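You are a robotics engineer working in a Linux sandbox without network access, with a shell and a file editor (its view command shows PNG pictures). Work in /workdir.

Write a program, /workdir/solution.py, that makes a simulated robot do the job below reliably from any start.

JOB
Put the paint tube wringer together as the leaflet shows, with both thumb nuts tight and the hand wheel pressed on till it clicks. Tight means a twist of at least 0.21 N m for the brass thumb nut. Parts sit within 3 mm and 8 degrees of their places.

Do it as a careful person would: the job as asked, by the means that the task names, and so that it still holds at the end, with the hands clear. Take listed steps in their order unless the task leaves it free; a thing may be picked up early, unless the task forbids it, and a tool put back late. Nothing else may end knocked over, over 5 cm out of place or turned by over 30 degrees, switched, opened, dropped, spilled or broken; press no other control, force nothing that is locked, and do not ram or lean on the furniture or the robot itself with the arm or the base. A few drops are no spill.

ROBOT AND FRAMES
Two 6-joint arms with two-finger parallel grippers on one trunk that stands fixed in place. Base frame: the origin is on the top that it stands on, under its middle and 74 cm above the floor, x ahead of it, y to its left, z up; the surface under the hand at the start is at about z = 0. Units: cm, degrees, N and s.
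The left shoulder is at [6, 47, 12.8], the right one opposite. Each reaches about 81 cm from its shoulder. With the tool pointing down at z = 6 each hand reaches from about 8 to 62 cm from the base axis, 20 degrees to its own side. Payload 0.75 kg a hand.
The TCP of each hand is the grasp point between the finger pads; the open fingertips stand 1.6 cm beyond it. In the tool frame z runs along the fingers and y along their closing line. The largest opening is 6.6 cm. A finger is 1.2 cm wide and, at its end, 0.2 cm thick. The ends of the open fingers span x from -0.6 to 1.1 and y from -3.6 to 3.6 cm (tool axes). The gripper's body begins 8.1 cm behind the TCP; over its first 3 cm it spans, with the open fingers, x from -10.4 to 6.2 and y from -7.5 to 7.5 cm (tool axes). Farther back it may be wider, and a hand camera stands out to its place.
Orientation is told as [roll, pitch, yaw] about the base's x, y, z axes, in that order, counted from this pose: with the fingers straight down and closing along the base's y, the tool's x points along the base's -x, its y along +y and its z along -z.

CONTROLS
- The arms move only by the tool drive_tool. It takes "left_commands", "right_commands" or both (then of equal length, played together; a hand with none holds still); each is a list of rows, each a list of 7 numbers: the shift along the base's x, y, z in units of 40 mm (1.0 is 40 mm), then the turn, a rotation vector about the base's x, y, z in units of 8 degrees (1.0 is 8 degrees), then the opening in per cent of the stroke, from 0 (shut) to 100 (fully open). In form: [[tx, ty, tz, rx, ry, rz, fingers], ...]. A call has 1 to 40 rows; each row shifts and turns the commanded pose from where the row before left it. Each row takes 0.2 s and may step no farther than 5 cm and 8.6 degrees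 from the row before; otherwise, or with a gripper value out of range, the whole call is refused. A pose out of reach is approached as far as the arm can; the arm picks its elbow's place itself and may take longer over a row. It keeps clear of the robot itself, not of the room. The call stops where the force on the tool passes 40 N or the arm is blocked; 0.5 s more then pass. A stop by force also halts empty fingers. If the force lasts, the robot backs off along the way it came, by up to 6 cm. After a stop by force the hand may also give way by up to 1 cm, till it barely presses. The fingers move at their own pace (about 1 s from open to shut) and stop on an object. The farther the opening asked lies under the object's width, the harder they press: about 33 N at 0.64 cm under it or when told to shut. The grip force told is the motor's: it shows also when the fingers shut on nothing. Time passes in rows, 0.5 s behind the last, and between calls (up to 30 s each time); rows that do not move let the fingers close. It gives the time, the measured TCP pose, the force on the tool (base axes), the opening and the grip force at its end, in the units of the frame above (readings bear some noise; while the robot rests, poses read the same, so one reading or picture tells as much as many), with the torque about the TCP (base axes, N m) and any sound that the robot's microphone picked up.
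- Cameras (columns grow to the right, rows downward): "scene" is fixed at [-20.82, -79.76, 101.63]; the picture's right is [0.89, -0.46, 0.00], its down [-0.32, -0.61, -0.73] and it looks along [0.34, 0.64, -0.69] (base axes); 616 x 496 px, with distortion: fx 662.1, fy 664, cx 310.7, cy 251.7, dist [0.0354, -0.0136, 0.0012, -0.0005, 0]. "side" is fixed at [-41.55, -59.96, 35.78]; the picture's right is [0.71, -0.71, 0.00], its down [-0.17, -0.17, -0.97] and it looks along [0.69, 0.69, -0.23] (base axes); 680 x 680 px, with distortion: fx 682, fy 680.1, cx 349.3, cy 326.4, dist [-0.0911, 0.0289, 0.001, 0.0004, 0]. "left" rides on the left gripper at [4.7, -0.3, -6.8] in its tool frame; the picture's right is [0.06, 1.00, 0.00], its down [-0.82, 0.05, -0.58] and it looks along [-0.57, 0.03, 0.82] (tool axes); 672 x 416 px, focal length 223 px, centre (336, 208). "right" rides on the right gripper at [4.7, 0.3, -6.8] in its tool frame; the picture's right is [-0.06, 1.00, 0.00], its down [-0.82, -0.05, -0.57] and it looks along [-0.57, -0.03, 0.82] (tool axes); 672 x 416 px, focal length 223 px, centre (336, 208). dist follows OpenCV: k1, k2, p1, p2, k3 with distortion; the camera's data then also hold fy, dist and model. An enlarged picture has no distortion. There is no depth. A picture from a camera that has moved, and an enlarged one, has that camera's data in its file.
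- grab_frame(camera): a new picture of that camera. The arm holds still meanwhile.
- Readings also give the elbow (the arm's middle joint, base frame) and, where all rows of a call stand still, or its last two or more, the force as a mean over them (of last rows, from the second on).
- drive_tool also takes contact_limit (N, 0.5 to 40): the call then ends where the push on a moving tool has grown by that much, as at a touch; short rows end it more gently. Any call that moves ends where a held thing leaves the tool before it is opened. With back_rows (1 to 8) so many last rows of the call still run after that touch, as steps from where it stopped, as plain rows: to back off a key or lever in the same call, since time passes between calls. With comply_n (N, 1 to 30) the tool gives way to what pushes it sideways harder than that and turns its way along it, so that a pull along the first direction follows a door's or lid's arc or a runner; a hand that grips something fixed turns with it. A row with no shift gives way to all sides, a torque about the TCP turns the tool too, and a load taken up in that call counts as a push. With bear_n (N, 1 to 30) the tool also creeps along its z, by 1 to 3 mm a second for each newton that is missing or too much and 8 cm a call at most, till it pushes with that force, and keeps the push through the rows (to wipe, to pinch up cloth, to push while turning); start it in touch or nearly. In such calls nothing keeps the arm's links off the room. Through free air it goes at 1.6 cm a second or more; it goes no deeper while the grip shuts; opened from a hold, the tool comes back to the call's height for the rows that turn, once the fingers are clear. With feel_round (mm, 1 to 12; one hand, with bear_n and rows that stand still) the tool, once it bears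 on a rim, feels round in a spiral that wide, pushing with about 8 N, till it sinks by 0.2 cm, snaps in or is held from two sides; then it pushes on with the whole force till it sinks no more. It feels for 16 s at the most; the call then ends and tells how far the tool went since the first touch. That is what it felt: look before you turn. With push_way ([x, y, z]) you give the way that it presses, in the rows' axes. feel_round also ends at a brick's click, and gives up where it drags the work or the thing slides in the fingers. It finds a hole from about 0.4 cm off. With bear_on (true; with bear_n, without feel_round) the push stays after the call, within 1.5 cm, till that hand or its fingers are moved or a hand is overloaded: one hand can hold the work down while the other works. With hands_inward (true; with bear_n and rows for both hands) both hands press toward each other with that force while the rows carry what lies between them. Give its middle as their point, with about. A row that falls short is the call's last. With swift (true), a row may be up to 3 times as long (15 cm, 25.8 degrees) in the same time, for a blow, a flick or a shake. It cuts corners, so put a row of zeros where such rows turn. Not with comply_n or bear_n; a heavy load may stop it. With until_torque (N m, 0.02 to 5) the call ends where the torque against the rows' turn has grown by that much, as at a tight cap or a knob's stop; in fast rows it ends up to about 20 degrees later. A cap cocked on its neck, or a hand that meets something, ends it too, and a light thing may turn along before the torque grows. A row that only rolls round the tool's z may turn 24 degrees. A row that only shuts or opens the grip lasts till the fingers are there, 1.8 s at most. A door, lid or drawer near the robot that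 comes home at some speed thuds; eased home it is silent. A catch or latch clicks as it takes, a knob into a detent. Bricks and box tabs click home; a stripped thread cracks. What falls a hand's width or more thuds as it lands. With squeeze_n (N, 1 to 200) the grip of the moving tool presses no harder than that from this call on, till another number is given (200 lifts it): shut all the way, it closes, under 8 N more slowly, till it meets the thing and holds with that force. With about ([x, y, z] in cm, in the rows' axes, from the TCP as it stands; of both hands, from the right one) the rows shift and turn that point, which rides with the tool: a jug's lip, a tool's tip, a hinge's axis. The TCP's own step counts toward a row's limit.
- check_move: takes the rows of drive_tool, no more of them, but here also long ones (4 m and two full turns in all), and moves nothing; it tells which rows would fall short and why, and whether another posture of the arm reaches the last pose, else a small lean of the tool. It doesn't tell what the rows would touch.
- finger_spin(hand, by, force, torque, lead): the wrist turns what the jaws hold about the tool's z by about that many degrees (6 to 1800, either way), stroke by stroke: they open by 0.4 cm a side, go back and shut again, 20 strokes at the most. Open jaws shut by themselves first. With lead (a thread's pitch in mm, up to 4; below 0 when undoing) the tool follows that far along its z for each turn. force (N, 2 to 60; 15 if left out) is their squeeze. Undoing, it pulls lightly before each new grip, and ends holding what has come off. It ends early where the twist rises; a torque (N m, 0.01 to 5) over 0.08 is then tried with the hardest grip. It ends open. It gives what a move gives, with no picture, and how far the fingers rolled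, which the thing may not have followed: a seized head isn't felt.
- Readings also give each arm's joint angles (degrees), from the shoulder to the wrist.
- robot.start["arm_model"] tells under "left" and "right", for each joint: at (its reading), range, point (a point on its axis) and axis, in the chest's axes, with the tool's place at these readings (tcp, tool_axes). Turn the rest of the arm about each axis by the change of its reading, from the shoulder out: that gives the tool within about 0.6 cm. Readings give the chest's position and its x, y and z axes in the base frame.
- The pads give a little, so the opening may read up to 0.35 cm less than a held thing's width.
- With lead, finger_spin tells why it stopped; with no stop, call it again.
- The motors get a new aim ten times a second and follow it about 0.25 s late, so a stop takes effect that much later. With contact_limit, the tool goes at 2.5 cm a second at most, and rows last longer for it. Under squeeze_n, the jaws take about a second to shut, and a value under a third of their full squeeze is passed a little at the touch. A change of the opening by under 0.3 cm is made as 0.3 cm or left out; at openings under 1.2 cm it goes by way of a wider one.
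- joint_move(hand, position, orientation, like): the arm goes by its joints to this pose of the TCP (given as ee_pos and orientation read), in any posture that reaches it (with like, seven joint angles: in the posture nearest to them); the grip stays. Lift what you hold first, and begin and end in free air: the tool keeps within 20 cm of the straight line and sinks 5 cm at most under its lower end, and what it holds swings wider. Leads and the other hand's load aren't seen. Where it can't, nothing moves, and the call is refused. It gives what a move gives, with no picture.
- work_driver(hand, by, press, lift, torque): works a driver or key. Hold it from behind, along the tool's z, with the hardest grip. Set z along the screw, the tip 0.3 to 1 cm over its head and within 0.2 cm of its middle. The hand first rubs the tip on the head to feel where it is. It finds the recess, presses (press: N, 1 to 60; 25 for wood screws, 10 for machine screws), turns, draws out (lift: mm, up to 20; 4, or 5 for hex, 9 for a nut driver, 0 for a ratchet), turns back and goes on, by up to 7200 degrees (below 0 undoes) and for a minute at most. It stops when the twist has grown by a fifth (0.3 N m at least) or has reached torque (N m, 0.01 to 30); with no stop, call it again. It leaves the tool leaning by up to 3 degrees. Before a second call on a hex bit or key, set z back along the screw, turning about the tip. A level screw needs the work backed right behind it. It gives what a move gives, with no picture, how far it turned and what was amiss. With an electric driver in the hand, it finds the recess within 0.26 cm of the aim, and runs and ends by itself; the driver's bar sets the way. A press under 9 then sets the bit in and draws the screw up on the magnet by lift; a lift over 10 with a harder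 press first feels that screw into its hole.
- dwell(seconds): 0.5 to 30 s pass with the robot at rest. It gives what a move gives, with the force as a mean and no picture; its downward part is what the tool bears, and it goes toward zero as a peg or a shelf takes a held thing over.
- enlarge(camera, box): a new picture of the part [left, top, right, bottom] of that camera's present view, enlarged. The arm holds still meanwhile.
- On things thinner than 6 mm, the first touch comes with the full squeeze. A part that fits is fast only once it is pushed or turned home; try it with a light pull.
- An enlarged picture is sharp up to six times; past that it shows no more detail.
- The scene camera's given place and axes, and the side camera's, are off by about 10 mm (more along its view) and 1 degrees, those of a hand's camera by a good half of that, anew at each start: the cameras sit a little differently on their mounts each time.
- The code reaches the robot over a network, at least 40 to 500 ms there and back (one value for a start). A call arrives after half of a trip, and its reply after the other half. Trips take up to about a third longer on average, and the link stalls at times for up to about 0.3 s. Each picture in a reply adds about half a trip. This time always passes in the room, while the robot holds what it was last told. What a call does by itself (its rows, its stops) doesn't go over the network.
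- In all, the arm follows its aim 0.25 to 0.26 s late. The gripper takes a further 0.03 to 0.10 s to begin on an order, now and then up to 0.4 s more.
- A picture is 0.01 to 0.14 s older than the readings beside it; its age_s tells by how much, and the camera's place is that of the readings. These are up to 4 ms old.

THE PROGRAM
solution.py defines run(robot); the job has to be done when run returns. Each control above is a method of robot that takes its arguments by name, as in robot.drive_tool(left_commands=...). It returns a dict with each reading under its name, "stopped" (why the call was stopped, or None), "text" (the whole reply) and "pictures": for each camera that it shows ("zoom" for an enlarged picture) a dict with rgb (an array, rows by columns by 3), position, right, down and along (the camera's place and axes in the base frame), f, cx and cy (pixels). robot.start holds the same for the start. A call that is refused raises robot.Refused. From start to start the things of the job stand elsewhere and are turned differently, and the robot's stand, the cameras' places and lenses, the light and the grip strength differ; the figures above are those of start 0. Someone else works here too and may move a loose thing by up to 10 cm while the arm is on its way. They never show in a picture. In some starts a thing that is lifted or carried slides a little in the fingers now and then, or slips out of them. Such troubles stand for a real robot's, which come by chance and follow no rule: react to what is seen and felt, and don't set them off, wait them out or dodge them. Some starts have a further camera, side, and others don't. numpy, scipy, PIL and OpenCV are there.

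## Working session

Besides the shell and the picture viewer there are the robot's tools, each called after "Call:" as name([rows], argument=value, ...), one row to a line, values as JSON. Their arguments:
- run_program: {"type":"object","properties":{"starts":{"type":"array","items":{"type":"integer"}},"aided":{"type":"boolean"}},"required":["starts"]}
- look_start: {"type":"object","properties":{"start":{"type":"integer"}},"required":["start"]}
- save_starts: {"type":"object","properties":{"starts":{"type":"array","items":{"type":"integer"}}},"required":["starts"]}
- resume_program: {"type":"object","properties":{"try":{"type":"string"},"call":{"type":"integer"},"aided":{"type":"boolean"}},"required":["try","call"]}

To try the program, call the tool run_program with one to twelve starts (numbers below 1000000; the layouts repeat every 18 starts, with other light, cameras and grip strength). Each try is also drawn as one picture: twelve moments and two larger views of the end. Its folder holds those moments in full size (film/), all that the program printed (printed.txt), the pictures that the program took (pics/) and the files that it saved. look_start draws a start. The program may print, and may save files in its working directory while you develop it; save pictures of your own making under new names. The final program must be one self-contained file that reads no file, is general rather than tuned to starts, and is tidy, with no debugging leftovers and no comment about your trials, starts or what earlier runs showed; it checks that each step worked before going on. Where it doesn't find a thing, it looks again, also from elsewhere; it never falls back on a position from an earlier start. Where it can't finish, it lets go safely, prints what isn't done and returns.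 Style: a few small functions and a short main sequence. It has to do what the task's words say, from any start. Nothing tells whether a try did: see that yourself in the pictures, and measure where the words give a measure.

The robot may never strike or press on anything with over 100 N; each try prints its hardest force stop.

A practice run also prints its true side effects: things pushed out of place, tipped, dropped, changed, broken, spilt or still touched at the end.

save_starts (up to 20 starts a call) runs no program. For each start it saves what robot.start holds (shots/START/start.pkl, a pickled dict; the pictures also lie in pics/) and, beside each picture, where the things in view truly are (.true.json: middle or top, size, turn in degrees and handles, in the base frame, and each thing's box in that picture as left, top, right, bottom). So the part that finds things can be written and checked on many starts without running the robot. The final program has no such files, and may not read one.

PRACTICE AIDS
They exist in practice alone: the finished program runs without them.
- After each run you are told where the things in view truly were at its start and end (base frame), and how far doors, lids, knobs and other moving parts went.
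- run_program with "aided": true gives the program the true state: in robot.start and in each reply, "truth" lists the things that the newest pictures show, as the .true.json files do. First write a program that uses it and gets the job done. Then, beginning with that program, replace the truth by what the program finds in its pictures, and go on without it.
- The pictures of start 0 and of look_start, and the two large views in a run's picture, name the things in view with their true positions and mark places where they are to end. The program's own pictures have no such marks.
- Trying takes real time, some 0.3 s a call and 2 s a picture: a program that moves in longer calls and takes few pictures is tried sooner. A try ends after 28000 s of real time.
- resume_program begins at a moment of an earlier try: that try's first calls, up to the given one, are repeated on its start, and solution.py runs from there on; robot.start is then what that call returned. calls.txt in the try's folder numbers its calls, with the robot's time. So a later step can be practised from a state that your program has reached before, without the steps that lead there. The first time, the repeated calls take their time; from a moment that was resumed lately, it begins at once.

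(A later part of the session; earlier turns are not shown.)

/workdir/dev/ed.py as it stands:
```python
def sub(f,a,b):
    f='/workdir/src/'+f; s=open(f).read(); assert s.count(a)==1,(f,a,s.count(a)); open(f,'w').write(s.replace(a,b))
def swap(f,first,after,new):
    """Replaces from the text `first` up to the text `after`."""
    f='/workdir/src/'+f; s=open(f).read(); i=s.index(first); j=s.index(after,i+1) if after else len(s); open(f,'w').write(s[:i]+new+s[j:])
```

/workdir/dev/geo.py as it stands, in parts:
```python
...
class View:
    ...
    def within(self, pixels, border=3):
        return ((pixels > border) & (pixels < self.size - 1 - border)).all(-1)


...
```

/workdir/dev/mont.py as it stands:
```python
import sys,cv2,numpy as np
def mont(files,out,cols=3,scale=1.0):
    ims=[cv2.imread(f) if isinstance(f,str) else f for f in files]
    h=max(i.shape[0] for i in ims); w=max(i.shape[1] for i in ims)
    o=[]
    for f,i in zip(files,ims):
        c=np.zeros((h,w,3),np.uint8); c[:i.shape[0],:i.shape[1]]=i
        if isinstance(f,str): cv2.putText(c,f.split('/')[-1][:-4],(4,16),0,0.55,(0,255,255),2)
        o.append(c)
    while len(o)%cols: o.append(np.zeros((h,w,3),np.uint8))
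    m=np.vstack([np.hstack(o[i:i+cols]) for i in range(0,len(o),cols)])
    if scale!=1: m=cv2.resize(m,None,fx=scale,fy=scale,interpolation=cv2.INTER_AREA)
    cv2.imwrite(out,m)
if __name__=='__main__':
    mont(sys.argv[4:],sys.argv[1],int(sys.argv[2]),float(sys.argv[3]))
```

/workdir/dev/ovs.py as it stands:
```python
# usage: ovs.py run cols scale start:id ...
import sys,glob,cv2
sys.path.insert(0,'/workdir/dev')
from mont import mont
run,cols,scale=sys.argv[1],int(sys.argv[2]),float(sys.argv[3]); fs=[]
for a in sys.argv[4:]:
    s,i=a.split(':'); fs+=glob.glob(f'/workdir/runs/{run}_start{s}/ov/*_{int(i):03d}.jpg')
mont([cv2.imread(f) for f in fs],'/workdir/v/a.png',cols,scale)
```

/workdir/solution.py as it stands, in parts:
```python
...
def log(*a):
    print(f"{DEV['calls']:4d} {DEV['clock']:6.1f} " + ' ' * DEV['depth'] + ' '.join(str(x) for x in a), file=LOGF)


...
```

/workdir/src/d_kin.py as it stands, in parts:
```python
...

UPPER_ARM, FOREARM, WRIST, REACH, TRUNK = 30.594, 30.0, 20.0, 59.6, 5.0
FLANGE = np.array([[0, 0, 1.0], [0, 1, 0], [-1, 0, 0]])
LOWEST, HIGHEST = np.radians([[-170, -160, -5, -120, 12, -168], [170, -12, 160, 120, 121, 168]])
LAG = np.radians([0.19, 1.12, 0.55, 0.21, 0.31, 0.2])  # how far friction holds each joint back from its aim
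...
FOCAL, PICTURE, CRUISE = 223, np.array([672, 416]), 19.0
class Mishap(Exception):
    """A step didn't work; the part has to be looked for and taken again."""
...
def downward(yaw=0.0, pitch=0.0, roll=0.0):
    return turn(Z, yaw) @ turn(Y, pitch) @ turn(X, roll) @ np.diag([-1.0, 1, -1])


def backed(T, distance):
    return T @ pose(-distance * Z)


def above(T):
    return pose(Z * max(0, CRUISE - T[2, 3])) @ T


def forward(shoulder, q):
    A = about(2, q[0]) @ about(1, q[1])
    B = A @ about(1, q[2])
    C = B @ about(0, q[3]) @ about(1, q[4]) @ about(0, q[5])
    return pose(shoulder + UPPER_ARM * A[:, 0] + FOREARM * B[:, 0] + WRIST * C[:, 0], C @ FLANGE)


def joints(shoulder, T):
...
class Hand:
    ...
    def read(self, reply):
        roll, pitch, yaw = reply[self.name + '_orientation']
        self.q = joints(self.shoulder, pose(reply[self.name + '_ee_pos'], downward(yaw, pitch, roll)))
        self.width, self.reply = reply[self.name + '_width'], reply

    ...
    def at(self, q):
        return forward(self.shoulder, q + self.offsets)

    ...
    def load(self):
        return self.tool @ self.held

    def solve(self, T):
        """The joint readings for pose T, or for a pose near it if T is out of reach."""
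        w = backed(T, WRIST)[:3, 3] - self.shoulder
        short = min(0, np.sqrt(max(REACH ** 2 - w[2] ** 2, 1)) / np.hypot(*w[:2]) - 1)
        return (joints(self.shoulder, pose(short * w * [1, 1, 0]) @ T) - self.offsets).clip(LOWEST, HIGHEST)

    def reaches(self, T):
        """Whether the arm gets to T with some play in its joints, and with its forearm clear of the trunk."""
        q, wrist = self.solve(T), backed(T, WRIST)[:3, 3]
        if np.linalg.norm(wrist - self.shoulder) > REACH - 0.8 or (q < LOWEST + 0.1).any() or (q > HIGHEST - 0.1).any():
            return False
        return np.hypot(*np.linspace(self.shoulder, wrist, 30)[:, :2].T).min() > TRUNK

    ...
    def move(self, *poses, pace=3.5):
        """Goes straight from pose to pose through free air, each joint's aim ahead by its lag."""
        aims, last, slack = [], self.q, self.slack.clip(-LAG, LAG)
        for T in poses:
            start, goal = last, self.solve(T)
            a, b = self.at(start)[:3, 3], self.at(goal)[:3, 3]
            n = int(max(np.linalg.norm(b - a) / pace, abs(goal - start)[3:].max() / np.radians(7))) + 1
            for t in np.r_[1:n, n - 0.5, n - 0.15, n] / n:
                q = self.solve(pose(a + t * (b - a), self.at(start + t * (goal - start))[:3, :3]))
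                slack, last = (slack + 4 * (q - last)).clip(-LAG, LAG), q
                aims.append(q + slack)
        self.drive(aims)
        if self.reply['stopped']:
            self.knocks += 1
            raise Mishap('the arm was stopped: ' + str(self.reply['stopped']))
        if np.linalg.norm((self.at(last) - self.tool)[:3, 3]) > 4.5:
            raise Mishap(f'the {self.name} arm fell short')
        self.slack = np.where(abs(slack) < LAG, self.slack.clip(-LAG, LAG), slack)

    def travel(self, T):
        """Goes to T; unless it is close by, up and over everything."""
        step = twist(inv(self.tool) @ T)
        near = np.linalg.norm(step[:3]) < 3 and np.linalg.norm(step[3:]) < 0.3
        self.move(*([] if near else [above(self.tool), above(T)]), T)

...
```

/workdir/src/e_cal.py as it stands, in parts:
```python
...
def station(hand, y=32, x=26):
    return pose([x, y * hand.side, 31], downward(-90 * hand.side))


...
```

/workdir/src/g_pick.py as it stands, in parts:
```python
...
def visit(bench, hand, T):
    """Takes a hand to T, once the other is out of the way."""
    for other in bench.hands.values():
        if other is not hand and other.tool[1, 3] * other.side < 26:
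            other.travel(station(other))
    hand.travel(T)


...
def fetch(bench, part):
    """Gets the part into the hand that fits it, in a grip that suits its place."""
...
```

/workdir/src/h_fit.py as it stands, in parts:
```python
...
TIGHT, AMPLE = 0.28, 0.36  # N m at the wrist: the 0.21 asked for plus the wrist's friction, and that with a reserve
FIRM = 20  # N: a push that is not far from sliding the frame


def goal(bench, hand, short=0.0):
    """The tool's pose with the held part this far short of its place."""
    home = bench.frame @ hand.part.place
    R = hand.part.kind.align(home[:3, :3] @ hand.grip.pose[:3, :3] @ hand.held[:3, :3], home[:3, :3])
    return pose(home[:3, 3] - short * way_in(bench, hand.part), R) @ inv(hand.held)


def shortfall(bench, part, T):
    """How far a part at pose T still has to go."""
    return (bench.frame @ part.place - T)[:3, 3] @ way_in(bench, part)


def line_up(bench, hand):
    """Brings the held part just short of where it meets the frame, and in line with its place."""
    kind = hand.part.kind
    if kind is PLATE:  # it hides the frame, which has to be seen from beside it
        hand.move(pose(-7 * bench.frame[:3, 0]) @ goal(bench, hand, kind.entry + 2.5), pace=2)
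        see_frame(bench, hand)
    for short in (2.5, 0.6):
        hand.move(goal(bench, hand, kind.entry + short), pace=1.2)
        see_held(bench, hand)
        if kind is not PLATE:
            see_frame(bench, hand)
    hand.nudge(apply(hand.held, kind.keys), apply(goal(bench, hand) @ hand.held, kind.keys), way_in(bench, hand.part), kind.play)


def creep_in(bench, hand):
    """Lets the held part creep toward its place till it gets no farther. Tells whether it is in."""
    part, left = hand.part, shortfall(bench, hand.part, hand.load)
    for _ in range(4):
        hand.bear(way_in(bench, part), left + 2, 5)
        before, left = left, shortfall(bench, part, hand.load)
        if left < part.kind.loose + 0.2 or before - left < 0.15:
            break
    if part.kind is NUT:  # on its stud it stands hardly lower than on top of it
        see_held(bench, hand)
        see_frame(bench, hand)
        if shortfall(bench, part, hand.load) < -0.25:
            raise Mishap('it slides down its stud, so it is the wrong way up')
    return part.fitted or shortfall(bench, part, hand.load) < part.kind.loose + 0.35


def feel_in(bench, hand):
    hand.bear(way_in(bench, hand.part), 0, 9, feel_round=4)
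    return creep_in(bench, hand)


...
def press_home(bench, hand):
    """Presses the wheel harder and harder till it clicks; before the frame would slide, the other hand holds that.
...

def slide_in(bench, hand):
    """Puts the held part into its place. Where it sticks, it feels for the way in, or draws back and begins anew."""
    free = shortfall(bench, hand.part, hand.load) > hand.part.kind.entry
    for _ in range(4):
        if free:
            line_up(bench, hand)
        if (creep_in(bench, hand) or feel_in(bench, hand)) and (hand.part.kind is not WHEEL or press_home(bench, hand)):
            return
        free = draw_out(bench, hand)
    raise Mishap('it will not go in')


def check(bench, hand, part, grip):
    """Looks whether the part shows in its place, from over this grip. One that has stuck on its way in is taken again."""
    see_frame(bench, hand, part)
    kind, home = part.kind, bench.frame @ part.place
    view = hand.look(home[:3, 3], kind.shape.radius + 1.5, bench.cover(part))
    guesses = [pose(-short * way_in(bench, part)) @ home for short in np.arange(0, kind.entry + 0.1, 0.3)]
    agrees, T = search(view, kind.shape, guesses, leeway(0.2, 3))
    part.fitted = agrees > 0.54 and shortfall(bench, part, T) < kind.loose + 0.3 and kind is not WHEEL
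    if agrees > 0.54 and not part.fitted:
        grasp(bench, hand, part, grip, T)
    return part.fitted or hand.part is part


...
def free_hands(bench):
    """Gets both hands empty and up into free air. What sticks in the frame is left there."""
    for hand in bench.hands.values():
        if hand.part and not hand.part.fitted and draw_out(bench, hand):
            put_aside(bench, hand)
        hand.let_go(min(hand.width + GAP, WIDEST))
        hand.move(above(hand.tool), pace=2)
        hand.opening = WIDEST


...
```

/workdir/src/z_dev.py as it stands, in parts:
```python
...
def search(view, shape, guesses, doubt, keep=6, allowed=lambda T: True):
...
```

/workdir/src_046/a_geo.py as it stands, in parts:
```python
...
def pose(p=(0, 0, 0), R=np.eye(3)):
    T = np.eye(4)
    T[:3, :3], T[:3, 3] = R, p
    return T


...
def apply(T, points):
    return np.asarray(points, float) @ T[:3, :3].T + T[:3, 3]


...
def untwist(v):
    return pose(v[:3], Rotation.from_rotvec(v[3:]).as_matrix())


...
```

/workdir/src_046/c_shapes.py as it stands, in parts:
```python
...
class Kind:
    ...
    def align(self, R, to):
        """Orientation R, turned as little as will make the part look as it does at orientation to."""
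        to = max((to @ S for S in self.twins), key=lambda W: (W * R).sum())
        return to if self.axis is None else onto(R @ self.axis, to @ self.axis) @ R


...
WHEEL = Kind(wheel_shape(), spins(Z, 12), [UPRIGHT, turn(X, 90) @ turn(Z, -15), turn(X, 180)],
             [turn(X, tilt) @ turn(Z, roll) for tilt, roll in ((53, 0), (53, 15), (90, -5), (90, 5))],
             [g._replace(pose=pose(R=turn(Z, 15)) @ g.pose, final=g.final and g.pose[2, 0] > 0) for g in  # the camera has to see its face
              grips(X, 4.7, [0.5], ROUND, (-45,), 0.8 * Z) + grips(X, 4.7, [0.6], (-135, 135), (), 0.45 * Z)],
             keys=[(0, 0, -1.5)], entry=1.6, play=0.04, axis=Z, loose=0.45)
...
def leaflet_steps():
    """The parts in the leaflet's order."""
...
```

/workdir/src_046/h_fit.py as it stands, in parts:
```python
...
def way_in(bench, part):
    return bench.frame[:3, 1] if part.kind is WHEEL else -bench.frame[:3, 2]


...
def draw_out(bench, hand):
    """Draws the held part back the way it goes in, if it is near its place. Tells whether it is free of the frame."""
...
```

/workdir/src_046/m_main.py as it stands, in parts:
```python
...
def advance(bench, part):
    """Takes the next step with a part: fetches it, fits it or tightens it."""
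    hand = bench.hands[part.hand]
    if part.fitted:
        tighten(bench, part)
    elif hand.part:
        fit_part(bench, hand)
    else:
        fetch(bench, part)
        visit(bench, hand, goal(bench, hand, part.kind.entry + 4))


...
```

```bash
cd /workdir && python3 - <<'E'
import pickle,numpy as np
np.set_printoptions(precision=1,suppress=True,linewidth=200)
D,_=pickle.load(open('runs/047_start99/data.pkl','rb'))
for d in D:
    if d['call'] in (84,):
        print(d['call'],np.degrees(d['q0']),np.degrees(d['s0']))
        print(np.degrees(d['aims']))
        print('end',np.degrees(d['q']))
s=pickle.load(open('runs/047_start99/ck_84.pkl','rb'))
print(np.degrees(s['hands']['left']['offsets']))
import json,glob
st=pickle.load(open(glob.glob('shots/*/start.pkl')[0],'rb'))
print(st['arm_model']['left'])
E
```

```text
84 [-76.1 -23.6  25.5  29.1  81.8  98.1] [ 0.2 -1.1 -0.6 -0.2  0.3  0.2]
[[-76.2 -28.5  27.3  28.9  84.3  99.4]
 [-76.3 -31.5  26.4  28.8  87.1 101. ]
 [-76.2 -33.8  24.3  28.7  90.6 103. ]
 [-76.1 -34.6  22.8  28.6  92.7 104.1]
 [-76.  -35.   21.3  28.6  94.2 105. ]
 [-75.9 -35.1  20.6  28.6  94.9 105.4]
 [-75.  -35.5  20.6  26.4  96.5  98.1]
 [-74.1 -35.9  20.6  24.1  98.   91.1]
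 [-73.1 -36.3  20.6  21.8  99.5  84.1]
 [-72.1 -36.6  20.6  19.5 101.   77.1]
 [-71.  -36.9  20.6  17.2 102.3  70.1]
 [-70.  -37.2  20.6  14.9 103.7  63.1]
 [-68.9 -37.4  20.6  12.6 105.   56. ]
 [-67.8 -37.6  20.6  10.3 106.3  49. ]
 [-66.7 -37.7  20.6   8.  107.5  41.9]
 [-65.6 -37.8  20.6   5.6 108.7  34.8]
 [-64.4 -37.8  20.6   3.3 109.8  27.8]
 [-63.3 -37.8  20.6   0.9 110.9  20.7]
 [-62.2 -37.7  20.6  -1.4 111.9  13.6]
 [-61.  -37.3  20.6  -3.8 112.9   6.6]
 [-59.9 -36.8  20.6  -6.1 113.9  -0.4]
 [-58.7 -36.   20.6  -8.5 114.8  -7.5]
 [-57.5 -35.1  20.6 -10.8 115.7 -14.5]
 [-56.4 -34.8  20.6 -13.1 116.6 -21.4]
 [-55.3 -34.6  20.6 -15.5 117.4 -28.4]
 [-54.1 -34.3  20.6 -17.8 118.3 -35.3]
 [-53.  -34.   20.6 -20.  119.  -42.2]
 [-51.9 -33.6  20.6 -22.3 119.8 -49.1]
 [-50.8 -33.2  20.6 -24.5 120.5 -56. ]
 [-50.2 -33.   20.6 -25.6 120.9 -59.4]
 [-49.8 -32.9  20.6 -26.4 121.2 -61.8]
 [-49.7 -32.8  20.6 -26.8 121.3 -62.8]
 [-49.7 -31.7  22.  -26.  119.4 -61.7]
 [-49.7 -30.9  22.  -25.8 118.6 -61.2]
 [-49.7 -30.5  21.8 -25.7 118.3 -61.1]]
end [-66.  -29.    0.9   7.2 120.6  32. ]
[-0.5  0.4 -0.4  0.4 -0.2  2. ]
{'at': [51.42, 14.93, 0.0, 70.09, 0.14, 95.75, 51.4], 'range': [[-175.0, 175.0], [-104.0, 70.0], [0.0, 0.0], [2.0, 178.0], [-175.0, 175.0], [-105.0, 126.0], [-175.0, 175.0]], 'point': [[6.0, 47.0, -4.8], [6.0, 47.0, 0.0], [6.0, 47.0, 0.0], [14.41, 36.46, 27.46], [26.83, 20.89, 29.19], [33.04, 13.1, 30.06], [32.94, 13.19, 19.59]], 'axis': [[0.0, 0.0, -1.0], [0.7817, 0.6236, 0.0], [0.0, 0.0, 0.0], [0.7817, 0.6236, 0.0], [-0.6212, 0.7788, -0.0868], [0.7819, 0.6234, -0.0024], [0.0103, -0.009, 0.9999]], 'slides': [False, False, False, False, False, False, False], 'tcp': [32.85, 13.28, 10.09], 'tool_axes': [[-1.0, -0.0003, 0.0095], [-0.0002, 1.0, 0.009], [-0.0095, 0.009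, -0.9999]]}
```

```bash
cd /workdir && cp -r src src_048pre && cat dev/st.py | head -20; cat > dev/f2.py <<'E'
from st import *
import glob,re,collections
def P(l):
    m=re.search(r'see (\w+) ([\d.]+) \[(.*?)\] rot \[(.*?)\]',l)
    return float(m.group(2)),untwist(np.r_[np.array(m.group(3).split(),float),np.radians(np.array(m.group(4).split(),float))])
out=collections.defaultdict(list)
for f in sorted(glob.glob('/workdir/runs/04[5-7]_start*/log.txt')):
    L=open(f).read().split('\n')
    for i,l in enumerate(L):
        m=re.search(r'> check \w+ (.*) grip',l)
        if not m: continue
        j=next(k for k in range(i,len(L)) if '< check' in L[k] or '! check' in L[k] or 'END' in L[k])
        S=[x for x in L[i:j] if ' see ' in x and '<' not in x and '>' not in x]
        if 'check True' not in L[j] or len(S)!=3: continue
        F=max([P(x) for x in S[:2]],key=lambda r:r[0])[1]; a,T=P(S[2])
        part=min([p for p in leaflet_steps() if p.name==m.group(1)],key=lambda p:np.linalg.norm((F@p.place-T)[:3,3]))
        home=F@part.place; way=-F[:3,2]; sh=(home-T)[:3,3]@way
        lined=pose(home[:3,3]-sh*way,part.kind.align(T[:3,:3],home[:3,:3])); c=part.kind.shape.corners
        out[part.name].append((round(np.linalg.norm(apply(T,c)-apply(lined,c),axis=1).max(),2),f.split('/')[3][-6:]))
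for k,v in out.items(): print(k,len(v),'median',np.median([x[0] for x in v]),sorted(v)[-5:])
E
cd dev && python3 f2.py
```

```text
from lib import *
def load(path):
    state = pickle.load(open('/workdir/runs/'+path,'rb'))
    bench = Bench.__new__(Bench)
    vars(bench).update(dict(looks=0), **state['bench'])
    bench.parts, bench.hands = leaflet_steps(), {}
    for p, s in zip(bench.parts, state['parts']):
        vars(p).update(s)
    for n, s in state['hands'].items():
        h = bench.hands[n] = Hand.__new__(Hand)
        vars(h).update(s, robot=None, reply=None)
        h.part = None if h.part is None else bench.parts[h.part]
        h.grip = h.grip and Grip(*h.grip)
    return bench

def view_at(run, call, bench, hand, width=6.6):
    """The calibrated view of an enlarge call."""
    d='/workdir/runs/'+run
    calls=[int(l.split()[0]) for l in open(d+'/calls.txt') if 'enlarge' in l]
    pics=sorted(glob.glob(d+'/pics/*_zoom.json'),key=lambda f:int(f.split('/')[-1].split('_')[0]))
```

```bash
cd /workdir && cat dev/lib.py | head -20; grep -n -A8 "> check" runs/047_start92/log.txt | head -30 | cut -c1-200
```

```text
import sys,glob,pickle,json,time
sys.path.insert(0,'/workdir/dev')
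LOG=[]
for _f in sorted(glob.glob('/workdir/src/[a-y]_*.py')): exec(compile(open(_f).read(),_f,'exec'))
from mont import mont
np.set_printoptions(precision=2,suppress=True,linewidth=250)
def draw(view,items,scale=1,im=None,text=None):
    if im is None: im=cv2.resize(view.rgb[...,::-1],None,fx=scale,fy=scale,interpolation=cv2.INTER_CUBIC)
    for k,(shape,T) in enumerate(items):
        idx=shown(view,shape,T,most=5000)
        for u in view.project(apply(T,shape.points[idx])):
            u=(u+.5)*scale-.5
            cv2.circle(im,(int(round(u[0]*8)),int(round(u[1]*8))),6,[(255,0,255),(0,0,255),(255,128,0),(0,200,255)][k%4],-1,cv2.LINE_AA,3)
    if text: cv2.putText(im,text,(4,22),0,0.8,(0,255,255),2)
    return im
def campose(s):
    R=np.c_[s['right'],s['down'],s['along']]; u,_,v=np.linalg.svd(R)
    return pose(s['position'],u@v)
ST=[1,3,4,6,7,8,9,10,14,17]
def shots(st): return pickle.load(open(f'/workdir/runs/012_start{st}/log.pkl','rb'))[1]
146:  70  372.8 > check  left brass roller grip(w2.48 z[ 0.  0. -1.] p[0.  0.  0.7] True)
147-  70  372.8  > see_frame  left brass roller
148-  71  372.8   see FRAME 0.83 [24.33  4.27 -0.01] rot [-0.1 -0.   0.8]  #39
149-  71  372.8   see BRIDGED 0.52 [24.1   4.13 -0.51] rot [-0.7  0.1  1. ]  #40
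150-  71  372.8  < see_frame None cpu 2.3
151-  72  372.8  see BRASS 0.80 [26.21  4.45  5.54] rot [-0.   0.3  0.2]  #41
152-  72  372.8 < check True cpu 3.1
153-  72  372.8 CHECKPOINT before white spacer block real 1578 cpu 242
154-  72  372.8 > fetch  white spacer block
--
232: 105  458.2 > check  left white spacer block grip(w1.75 z[-0.5   0.   -0.87] p[0.72 0.   1.26] True)
233- 105  458.2  > see_frame  left white spacer block
234- 106  458.2   see FRAME 0.82 [24.33  4.41  0.02] rot [ 0.4 -0.   0.6]  #56
235- 106  458.2   see BRIDGED 0.60 [24.32  4.41  0.02] rot [0.4 0.  0.7]  #57
236- 107  458.2  see BLOCK 0.87 [26.33 -0.11  7.18] rot [ 1.5 -0.   0.6]  #58
237- 107  458.2 < check True cpu 2.6
238- 107  458.2 CHECKPOINT before white spacer block real 1788 cpu 264
239- 107  458.2 > fetch  white spacer block
240- 107  458.2  > approach  white spacer block
--
289: 129  511.9 > check  left white spacer block grip(w1.75 z[ 0.26  0.   -0.97] p[-0.31  0.    1.16] True)
290- 129  511.9  > see_frame  left white spacer block
291- 130  511.9   see FRAME 0.83 [24.32  4.33 -0.01] rot [0.1 0.1 0.9]  #68
292- 130  511.9   see BRIDGED 0.58 [24.32  4.32  0.02] rot [ 0.1 -0.1  1.1]  #69
293- 131  511.9  see BLOCK 0.84 [26.22  8.96  7.  ] rot [ 0.1 -0.5  0.4]  #70
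294- 131  511.9 < check True cpu 2.1
295- 131  511.9 CHECKPOINT before steel roller real 1882 cpu 273
296- 131  511.9 > fetch  steel roller
297- 131  511.9  > approach  steel roller
--
```

```bash
cd /workdir/dev && sed -i "s/r'> check \\\\w+ (.\*) grip'/r'> check +\\\\w+ (.*) grip'/" f2.py && grep -n "> check" f2.py && python3 f2.py
```

```text
10:        m=re.search(r'> check +\w+ (.*) grip',l)
brass roller 32 median 0.10500000000000001 [(np.float64(0.15), 'art122'), (np.float64(0.16), 'art115'), (np.float64(0.16), 'tart72'), (np.float64(0.16), 'tart94'), (np.float64(0.21), 'tart92')]
white spacer block 48 median 0.08 [(np.float64(0.14), 'tart76'), (np.float64(0.15), 'art108'), (np.float64(0.15), 'art122'), (np.float64(0.2), 'tart72'), (np.float64(0.22), 'tart88')]
steel roller 24 median 0.09 [(np.float64(0.18), 'tart76'), (np.float64(0.19), 'tart72'), (np.float64(0.19), 'tart92'), (np.float64(0.23), 'tart74'), (np.float64(0.25), 'art111')]
red pressure block 48 median 0.07 [(np.float64(0.12), 'art116'), (np.float64(0.12), 'tart81'), (np.float64(0.12), 'tart86'), (np.float64(0.12), 'tart88'), (np.float64(0.2), 'tart72')]
bridge plate 32 median 0.11 [(np.float64(0.3), 'art112'), (np.float64(0.34), 'art101'), (np.float64(0.45), 'tart74'), (np.float64(0.6), 'tart99'), (np.float64(1.29), 'art122')]
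thumb nut 48 median 0.13 [(np.float64(0.19), 'tart86'), (np.float64(0.2), 'art111'), (np.float64(0.2), 'tart72'), (np.float64(0.2), 'tart73'), (np.float64(0.35), 'art122')]
tube bed 24 median 0.135 [(np.float64(0.16), 'tart85'), (np.float64(0.17), 'tart77'), (np.float64(0.18), 'tart74'), (np.float64(0.2), 'art107'), (np.float64(0.2), 'tart92')]
hand wheel 10 median 0.19 [(np.float64(0.2), 'tart73'), (np.float64(0.21), 'tart81'), (np.float64(0.25), 'tart88'), (np.float64(0.28), 'tart77'), (np.float64(0.29), 'tart84')]
```

```bash
cd /workdir && for r in 047_start99 045_start74 047_start101 047_start112; do grep -A6 "> check  left bridge" runs/$r/log.txt | cut -c1-150 | grep "see [A-Z]"; done; python3 dev/ovs.py 047 3 0.8 99:$(grep -A6 "> check  left bridge" runs/047_start99/log.txt | grep "see BRIDGED" | sed 's/.*#//') 99:$(grep -A6 "> check  left bridge" runs/047_start99/log.txt | grep "see PLATE" | sed 's/.*#//') 101:$(grep -A6 "> check  left bridge" runs/047_start101/log.txt | grep "see PLATE" | sed 's/.*#//')
```

```text
 244  786.1   see FRAME 0.40 [29.02  8.85 -0.  ] rot [-0.   0.1  0.3]  #121
 244  786.1   see BRIDGED 0.75 [28.99  8.82 -0.08] rot [-0.6  0.6  0.4]  #122
 245  786.1  see PLATE 0.57 [31.13  8.93 11.06] rot [ 4.5 -1.1 -0.4]  #123
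 270  784.9   see FRAME 0.36 [24.32  4.22 -0.01] rot [-0.2  0.   0.8]  #128
 270  784.9   see BRIDGED 0.79 [24.32  4.2   0.  ] rot [-0.2 -0.2  0.7]  #129
 271  784.9  see PLATE 0.73 [26.27  4.24 11.1 ] rot [3.8 0.8 0.1]  #130
 259  777.3   see FRAME 0.44 [28.64  8.79 -0.02] rot [-0.1  0.1 -0.1]  #128
 259  777.3   see BRIDGED 0.74 [28.63  8.8  -0.02] rot [ 0.3  0.3 -0.3]  #129
 260  777.3  see PLATE 0.60 [30.68  8.75 11.09] rot [ 3.4  0.1 -1. ]  #130
 231  736.7   see FRAME 0.35 [28.76  9.58 -0.03] rot [-0.1  0.   1.3]  #125
 231  736.7   see BRIDGED 0.78 [28.75  9.56 -0.04] rot [-0.2 -0.   1.1]  #126
 232  736.7  see PLATE 0.79 [30.67  9.69 10.93] rot [2.2 1.  0.5]  #127
```

View /workdir/v/a.png

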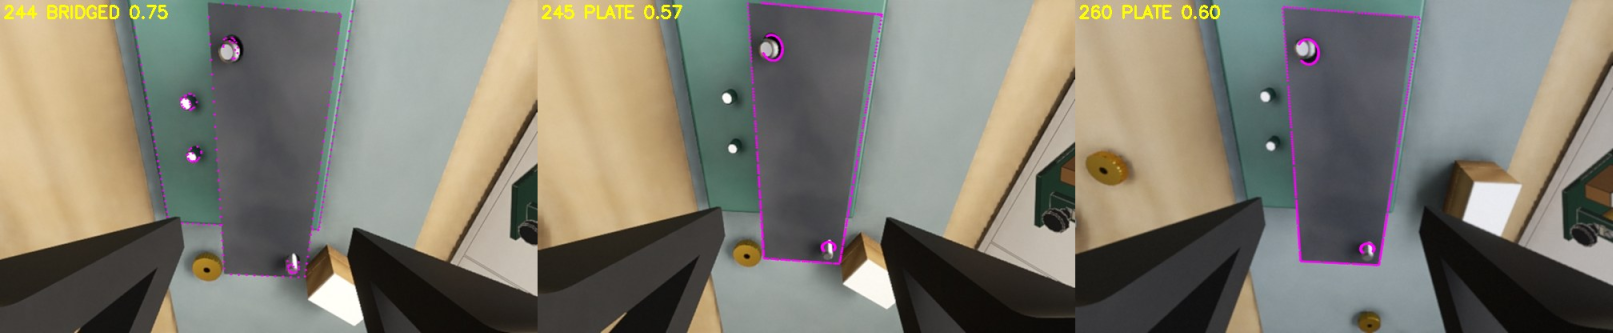

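```bash
cd /workdir/dev && cat > e48.py <<'E'
from ed import *
sub('d_kin.py',"UPPER_ARM, FOREARM, WRIST, REACH, TRUNK = 30.594, 30.0, 20.0, 59.6, 5.0\n","UPPER_ARM, FOREARM, WRIST, TRUNK = 30.594, 30.0, 20.0, 5.0\nREACH, EASY_REACH = 59.6, 57.5  # how far the wrist goes from the shoulder at the most, and on long ways\n")
sub('d_kin.py','''def above(T):
    return pose(Z * max(0, CRUISE - T[2, 3])) @ T


''','')
swap('d_kin.py','    def solve(self, T):','    def reaches','''    def within(self, T, reach):
        """Pose T, drawn toward the shoulder till the wrist is within that reach."""
        w = backed(T, WRIST)[:3, 3] - self.shoulder
        short = min(0, np.sqrt(max(reach ** 2 - w[2] ** 2, 1)) / np.hypot(*w[:2]) - 1)
        return pose(short * w * [1, 1, 0]) @ T

    def above(self, T):
        return self.within(pose(Z * max(0, CRUISE - T[2, 3])) @ T, EASY_REACH)

    def solve(self, T):
        """The joint readings for pose T, or for a pose near it if T is out of reach."""
        return (joints(self.shoulder, self.within(T, REACH)) - self.offsets).clip(LOWEST, HIGHEST)

''')
sub('d_kin.py','''        if np.linalg.norm((self.at(last) - self.tool)[:3, 3]) > 4.5:
            raise Mishap(f'the {self.name} arm fell short')
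        self.slack = np.where(abs(slack) < LAG, self.slack.clip(-LAG, LAG), slack)
''','''        self.slack = np.where(abs(slack) < LAG, self.slack.clip(-LAG, LAG), slack)
        if np.linalg.norm((self.at(last) - self.tool)[:3, 3]) > 4.5:
            raise Mishap(f'the {self.name} arm fell short')
''')
sub('d_kin.py',"[above(self.tool), above(T)]","[self.above(self.tool), self.above(T)]")
sub('e_cal.py',"return pose([x, y * hand.side, 31], downward(-90 * hand.side))","return hand.above(pose([x, y * hand.side, 31], downward(-90 * hand.side)))")
sub('h_fit.py',"hand.move(above(hand.tool), pace=2)","hand.move(hand.above(hand.tool), pace=2)")
sub('h_fit.py','''def line_up(bench, hand):
    """Brings the held part just short of where it meets the frame, and in line with its place."""
    kind = hand.part.kind
''','''def astray(bench, part, T):
    """How far a part at pose T is out of line with its place, at its worst corner."""
    home = bench.frame @ part.place
    lined = pose(home[:3, 3] - shortfall(bench, part, T) * way_in(bench, part), part.kind.align(T[:3, :3], home[:3, :3]))
    return np.linalg.norm(apply(T - lined, part.kind.shape.corners), axis=1).max()


def line_up(bench, hand):
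    """Brings the held part just short of where it meets the frame, and in line with its place."""
    kind = hand.part.kind
    visit(bench, hand, goal(bench, hand, kind.entry + 4))
''')
sub('h_fit.py','''            raise Mishap('it slides down its stud, so it is the wrong way up')
''','''            raise Mishap('it slides down its stud, so it is the wrong way up')
        if astray(bench, part, hand.load) > ASKEW:
            return False
''')
swap('h_fit.py','def slide_in','def check','''def slide_in(bench, hand):
    """Puts the held part into its place. Where it sticks in line, it feels for the way in; else it draws back and begins anew."""
    part = hand.part
    for n in range(4):
        lodged = n == 0 and shortfall(bench, part, hand.load) < part.kind.entry and astray(bench, part, hand.load) < 0.4
        if not lodged and draw_out(bench, hand):
            line_up(bench, hand)
        if creep_in(bench, hand) or astray(bench, part, hand.load) < 0.55 + 0.15 * n and feel_in(bench, hand):
            if part.kind is not WHEEL or press_home(bench, hand):
                return
    raise Mishap('it will not go in')


''')
sub('h_fit.py',"    part.fitted = agrees > 0.54 and shortfall(bench, part, T) < kind.loose + 0.3 and kind is not WHEEL\n","    part.fitted = agrees > 0.54 and shortfall(bench, part, T) < kind.loose + 0.3 and astray(bench, part, T) < ASKEW and kind is not WHEEL\n")
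sub('h_fit.py',"FIRM = 20  # N: a push that is not far from sliding the frame\n","FIRM = 20  # N: a push that is not far from sliding the frame\nASKEW = 0.75  # cm: a part that seems this far out of line has missed its place\n")
sub('m_main.py','''        fetch(bench, part)
        visit(bench, hand, goal(bench, hand, part.kind.entry + 4))
''','''        fetch(bench, part)
''')
E
PYTHONPATH=. python3 e48.py && cd .. && grep -n "above(" src/*.py dev/d1.py dev/w1.py; cat dev/d1.py dev/w1.py; cat dev/q1.py
```

```text
src/d_kin.py:91:    def above(self, T):
src/d_kin.py:171:        self.move(*([] if near else [self.above(self.tool), self.above(T)]), T)
src/e_cal.py:72:    return hand.above(pose([x, y * hand.side, 31], downward(-90 * hand.side)))
src/h_fit.py:198:        hand.move(hand.above(hand.tool), pace=2)
rng=np.random.default_rng(int(abs(np.sum(robot.start['pictures']['scene']['position']))*100)+CFG.get('seed',0))
def truly(part):
    return [(t['centre'],t.get('tilt')) for t in DEV['truth'] if t['name'].endswith(part.name) and 'centre' in t]
def get(part):
    for n in range(CFG.get('tries',3)):
        try:
            checkpoint(bench,'get '+part.name)
            fetch(bench,part); return True
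        except Mishap as e:
            print('  ',DEV['calls'],part.name,e)
            try: free_hands(bench)
            except Mishap as e: print('   free',e)
    return False
for k in rng.permutation([int(x) for x in str(CFG['parts']).split(',')]):
    part=bench.parts[k]; hand=bench.hands[part.hand]
    if not get(part): print('FAILED first',part.name); continue
    for n in range(CFG.get('drops',2)):
        a,b=hand.tool[:3,3],(bench.frame@part.place)[:3,3]
        t=rng.uniform(0.1,0.85); p=a+t*(b-a); p[2]=19
        way=unit((b-a)*[1,1,0]); R=Rotation.from_rotvec(t*rotvec(goal(bench,hand)[:3,:3]@hand.tool[:3,:3].T)).as_matrix()@hand.tool[:3,:3]
        try:
            visit(bench,hand,pose(p-3*way,R))
            hand.part=None; hand.opening=WIDEST
            hand.move(pose(4*way)@hand.tool)
            free_hands(bench)
        except Mishap as e: print('   drop',e)
        c=DEV['calls']; log('DROPPED',part.name,p)
        ok=get(part)
        print('OK  ' if ok else 'FAIL',part.name,'from',p[:2].round(),'calls',c,DEV['calls'],truly(part) if ok else '')
        if not ok: break
    if hand.part:
        try: free_hands(bench)
        except Mishap as e: print('   aside',e)
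raise Halt
keep=[int(x) for x in str(CFG['parts']).split(',')]
for i in keep:
    assemble(bench, bench.parts[i])
free_hands(bench)
for hand in bench.hands.values():
    hand.travel(station(hand))
raise Halt
from st import *
import lib
from multiprocessing import Pool
def setup(lay,rng=None):
    b=load('044_start66/ck_54.pkl'); tr=truth(lay)
    f=[t for t in tr if t['name']=='wringer frame'][0]; b.frame=pose([*f['centre'][:2],0],turn(Z,f['yaw']+90))
    l=[t for t in tr if t['name']=='wringer leaflet'][0]; b.leaflet=pose([*l['centre'][:2],0],turn(Z,l['yaw']+90))
    used=[]
    for p in b.parts:
        t=[t for t in tr if t['name'].endswith(p.name) and not any(t is u for u in used) and not any(np.allclose(t['centre'],u['centre'],atol=.5) for u in used)][0]; used.append(t)
        R=turn(Z,t['yaw']+90)
        if 'roller' in p.name: R=np.eye(3)
        if 'wheel' in p.name: R=turn(Z,t['yaw']-150+WY)@turn(X,53) if t['tilt']>20 else np.eye(3)
        p.pose=pose(t['centre'],R)
    for h in b.hands.values():
        h.offsets=np.zeros(6) if rng is None else rng.normal(0,1,6)*np.radians([2,.7,.7,3,2,2]); h.slack=np.zeros(6); h.q=h.solve(station(h)); h.reply=dict(stopped=None); h.opening=6.6
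    return b
WY=90
def run1(lay):
    b=setup(lay,np.random.default_rng(lay)); out=[]; rec=[]
    def drive(self,aims,**k):
        for a in aims: rec.append((self,a))
        self.q=aims[-1]-0*self.slack
    Hand.drive=drive
    def report():
        worst=dict(pole=99,hand=99,lim=0,arms=99); qs={h:None for h in b.hands.values()}
        for h,q in rec:
            T=h.at(q); w=backed(T,WRIST)[:3,3]
            worst['pole']=min(worst['pole'],np.hypot(*np.linspace(h.shoulder,w,40)[:,:2].T).min())
            worst['hand']=min(worst['hand'],np.hypot(*apply(T,hand_points(6.6)[0])[:,:2].T).min())
            worst['lim']=max(worst['lim'],np.degrees(q[4]))
        rec.clear(); return ' '.join(f'{k} {v:.0f}' for k,v in worst.items() if (k=='pole' and v<7) or (k=='hand' and v<5) or (k=='lim' and v>119))
    for p in b.parts:
        s=''
        for n in range(4):
            w=plan(b,p)
            if w is None: s+=' NOPLAN'; break
            h,g,P,later=w; s+=f' {h.name[0]}{between((P@g.pose)[:3,2],-Z):.0f}'
            visit(b,h,backed(P@g.pose,STANDOFF)); h.move(P@g.pose); h.move(pose(4*Z)@h.tool)
            if later is None:
                visit(b,h,backed(b.frame@p.place@g.pose,5)); break
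            h.travel(pose(3*Z)@later@g.pose); h.move(later@g.pose); h.move(backed(h.tool,STANDOFF)); p.pose=b.lying(p.kind,later[:3,3],onto(later[:3,2],Z)@later[:3,:3]); s+=f'>{later[:2,3].round()}'
        p.fitted=True; r=report()
        out.append(f'{p.name.split()[-1][:2]}{s}'+(f' !{r} at {P[:2,3].round()}' if r else ''))
    return f'{lay:2d} '+' | '.join(out)
if __name__=='__main__':
    for r in Pool(2).imap(run1,range(18)): print(r)
```

```bash
cd /workdir/dev && cat > e49.py <<'E'
from ed import *
sub('d_kin.py','''    def above(self, T):
        return self.within(pose(Z * max(0, CRUISE - T[2, 3])) @ T, EASY_REACH)

''','')
sub('d_kin.py','def forward(shoulder, q):','''def above(T):
    return pose(Z * max(0, CRUISE - T[2, 3])) @ T


def forward(shoulder, q):''')
sub('d_kin.py',"def within(self, T, reach):","def within(self, T, reach=EASY_REACH):")
sub('d_kin.py',"[self.above(self.tool), self.above(T)]","[self.within(above(self.tool)), self.within(above(T))]")
sub('e_cal.py',"hand.above(pose(","hand.within(pose(")
sub('h_fit.py',"hand.above(hand.tool)","above(hand.tool)")
E
PYTHONPATH=. python3 e49.py && time python3 q1.py
```

```text
 0 ro l0 | bl l0>[16.  6.] l0 | bl r0>[18. -4.] l0 | ro l0 | bl l30 | bl r0>[18. -4.] l0 | pl l0 | nu l0 | nu r0>[12.  4.] l0 | be l15 | wh r14>[14. -4.] r45
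 1 ro l0 | bl l0 | bl l15 | ro l0 | bl l15 !hand 4 at [ 10. -14.] | bl r0>[12. -6.] l0 | pl l0 | nu l0 | nu r0>[12.  6.] l0 | be r0>[14. -4.] l15 | wh r45 !lim 121 at [ 37. -18.]
 2 ro l0 | bl r0>[10.  6.] l0 !hand 4 at [10.  6.] | bl l45>[10.  6.] l30 !hand 4 lim 121 at [10.  6.] | ro l0 | bl r0>[10.  6.] l0 !hand 4 at [10.  6.] | bl r0>[10.  6.] l0 !hand 2 at [10.  6.] | pl l0 | nu l0 !pole 6 hand 1 at [ 7. -8.] | nu r0>[12. -6.] l0 !hand 5 at [12. -6.] | be l15 | wh r45
 3 ro l0 | bl l0 | bl l15 | ro l0 | bl r0>[12. -6.] l0 | bl r0>[12. -6.] l0 !hand 4 at [12. -6.] | pl l0 | nu r15>[12. -6.] l0 !hand 5 at [12. -6.] | nu r0>[12. -6.] l0 !hand 5 at [12. -6.] | be l15>[ 10. -10.] l15 !hand 2 at [ 10. -10.] | wh r45
 4 ro l0 | bl l0 | bl l0 | ro l0 | bl r0>[12.  4.] l0 | bl r0>[12.  4.] l0 | pl l0 | nu r15>[12.  6.] l0 | nu r0>[12.  4.] l0 !hand 5 at [12.  4.] | be r45>[14. -4.] l15 | wh r14
 5 ro l0 | bl l15 !hand 4 at [ 8. -4.] | bl l15 | ro l0 | bl r0>[12. -6.] l0 | bl r0>[12. -6.] l0 | pl l0 | nu l0 | nu r0>[12. -6.] l0 !hand 5 at [12. -6.] | be l15 | wh r45
 6 ro l0 | bl l0 | bl l15 | ro l0 | bl r15>[12. -6.] l0 | bl r0>[12.  0.] l0 !hand 4 at [12.  0.] | pl l0 | nu r15>[12. -6.] l0 !hand 5 at [12. -6.] | nu r0>[12. -6.] l0 !hand 5 at [12. -6.] | be r15>[14. -6.] l15 | wh r45
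 7 ro l0 | bl l0 | bl r0>[18. -4.] l0 | ro l0 | bl r0>[12. -6.] l0 | bl r0>[12. -6.] l0 | pl l0 | nu l0 | nu r0>[12.  0.] l0 | be r0>[14. -4.] l15 | wh r45
 8 ro l0 | bl l0 | bl r0>[10.  6.] l0 !hand 4 at [10.  6.] | ro l0 | bl r0>[10.  6.] l0 !hand 4 at [10.  6.] | bl r0>[10.  6.] l0 !hand 2 at [10.  6.] | pl l0 | nu l0 | nu r0>[12. -6.] l0 !hand 5 at [12. -6.] | be r15>[ 10. -10.] l15 !hand 3 at [ 10. -10.] | wh r14
 9 ro l0 | bl l0 | bl l30 | ro l0 | bl r0>[12. -6.] l0 | bl r0>[12. -6.] l0 | pl l0 | nu l0 | nu r0>[12.  4.] l0 | be r0>[14. -4.] l15 | wh r45 !lim 120 at [ 50. -23.]
10 ro l0 | bl l0 | bl r0>[12.  6.] l0 | ro l0 | bl l0 !hand 4 at [ 11. -11.] | bl r0>[12.  2.] l0 !hand 4 at [12.  2.] | pl l0 | nu l0 | nu r0>[12.  4.] l0 | be r30>[14. -4.] l15 | wh r45 !lim 121 at [ 37. -21.]
11 ro l0 | bl l0 | bl r0>[12. -6.] l0 | ro l0 | bl r0>[12. -6.] l0 | bl r0>[12. -6.] l0 | pl l0 | nu l0 | nu r0>[12.  4.] l0 | be r30>[14. -4.] l15 | wh r45
12 ro l0 | bl l0 | bl l15 | ro l0 | bl r0>[12. -4.] l0 | bl r0>[12.  2.] l0 !hand 4 at [12.  2.] | pl l0 | nu l0 | nu r0>[12.  0.] l0 !hand 4 at [12.  0.] | be r0>[14. -4.] l15 | wh r45 !lim 121 at [ 36. -21.]
13 ro l0 | bl l15 | bl l30 | ro l0 | bl r0>[10.  6.] l0 !hand 2 at [10.  6.] | bl r0>[10.  6.] l0 !hand 1 at [10.  6.] | pl l0 | nu l0 | nu r0>[12. -6.] l0 !hand 5 at [12. -6.] | be r0>[ 10. -10.] l15 !hand 3 at [ 10. -10.] | wh r45 !lim 121 at [ 35. -21.]
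14 ro l0 | bl l30 | bl l15 | ro l0 | bl l15 | bl r0>[12.  2.] l0 !hand 4 at [12.  2.] | pl l0 | nu l30>[12.  2.] l0 !lim 121 at [12.  2.] | nu r0>[12.  2.] l0 | be l15 | wh r14
15 ro l0 | bl l0 | bl r0>[12. -6.] l0 | ro l0 | bl r0>[12. -6.] l0 | bl r0>[12. -6.] l0 | pl l0 | nu r0>[12. -6.] l0 !hand 5 at [12. -6.] | nu r0>[12. -6.] l0 !hand 5 at [12. -6.] | be r0>[ 10. -10.] l15 !hand 3 at [ 10. -10.] | wh r45 !lim 121 at [ 33. -19.]
16 ro l0 | bl l0 !hand 4 at [13.  2.] | bl l30 | ro l0 | bl r0>[10.  6.] l0 !hand 4 at [10.  6.] | bl r0>[10.  6.] l0 !hand 2 at [10.  6.] | pl l0 | nu r0>[12. -6.] l0 !hand 5 at [12. -6.] | nu r0>[12. -6.] l0 !hand 5 at [12. -6.] | be l15>[ 10. -10.] l15 !hand 2 at [ 10. -10.] | wh r45
17 ro l0 | bl l0 | bl r0>[12. -6.] l0 | ro l0 | bl r0>[12. -6.] l0 | bl r0>[12. -6.] l0 | pl l0 | nu l0 | nu r0>[12.  2.] l0 | be l15 | wh r45 !lim 121 at [ 42. -17.]
real	1m22.021s
user	2m38.044s
sys	0m0.361s
```

```bash
cd /workdir/dev && python3 q1.py > /tmp/new.txt; mv ../src ../src_new && cp -r ../src_048pre ../src && python3 q1.py > /tmp/old.txt; rm -r ../src && mv ../src_new ../src; python3 - <<'E'
for a,b in zip(open('/tmp/old.txt'),open('/tmp/new.txt')):
    for x,y in zip(a.strip().split(' | '),b.strip().split(' | ')):
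        if x!=y: print(a[:2],x,' => ',y)
E
grep -n "within" ../src/*.py | wc -l
```

```text
 1 bl l15  =>  bl l15 !hand 4 at [ 10. -14.]
 2 nu l0 !pole 6 hand 3 at [ 7. -8.]  =>  nu l0 !pole 6 hand 1 at [ 7. -8.]
 2 nu r0>[12. -6.] l0  =>  nu r0>[12. -6.] l0 !hand 5 at [12. -6.]
 3 bl r0>[12. -6.] l0  =>  bl r0>[12. -6.] l0 !hand 4 at [12. -6.]
 3 nu r15>[12. -6.] l0  =>  nu r15>[12. -6.] l0 !hand 5 at [12. -6.]
 3 nu r0>[12. -6.] l0  =>  nu r0>[12. -6.] l0 !hand 5 at [12. -6.]
 3 be l15>[ 10. -10.] l15 !hand 3 at [ 10. -10.]  =>  be l15>[ 10. -10.] l15 !hand 2 at [ 10. -10.]
 5 nu r0>[12. -6.] l0  =>  nu r0>[12. -6.] l0 !hand 5 at [12. -6.]
 6 nu r15>[12. -6.] l0  =>  nu r15>[12. -6.] l0 !hand 5 at [12. -6.]
 6 nu r0>[12. -6.] l0  =>  nu r0>[12. -6.] l0 !hand 5 at [12. -6.]
 8 bl r0>[10.  6.] l0  =>  bl r0>[10.  6.] l0 !hand 4 at [10.  6.]
 8 nu r0>[12. -6.] l0  =>  nu r0>[12. -6.] l0 !hand 5 at [12. -6.]
 9 wh r45 !lim 121 at [ 50. -23.]  =>  wh r45 !lim 120 at [ 50. -23.]
10 bl l0 !hand 5 at [ 11. -11.]  =>  bl l0 !hand 4 at [ 11. -11.]
13 bl r0>[10.  6.] l0 !hand 3 at [10.  6.]  =>  bl r0>[10.  6.] l0 !hand 2 at [10.  6.]
13 nu r0>[12. -6.] l0  =>  nu r0>[12. -6.] l0 !hand 5 at [12. -6.]
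14 bl l30 !lim 121 at [30. -4.]  =>  bl l30
14 bl l15 !lim 121 at [32. -9.]  =>  bl l15
15 nu r0>[12. -6.] l0  =>  nu r0>[12. -6.] l0 !hand 5 at [12. -6.]
15 nu r0>[12. -6.] l0  =>  nu r0>[12. -6.] l0 !hand 5 at [12. -6.]
16 nu r0>[12. -6.] l0  =>  nu r0>[12. -6.] l0 !hand 5 at [12. -6.]
16 nu r0>[12. -6.] l0  =>  nu r0>[12. -6.] l0 !hand 5 at [12. -6.]
16 be l15>[ 10. -10.] l15 !hand 3 at [ 10. -10.]  =>  be l15>[ 10. -10.] l15 !hand 2 at [ 10. -10.]
6
```

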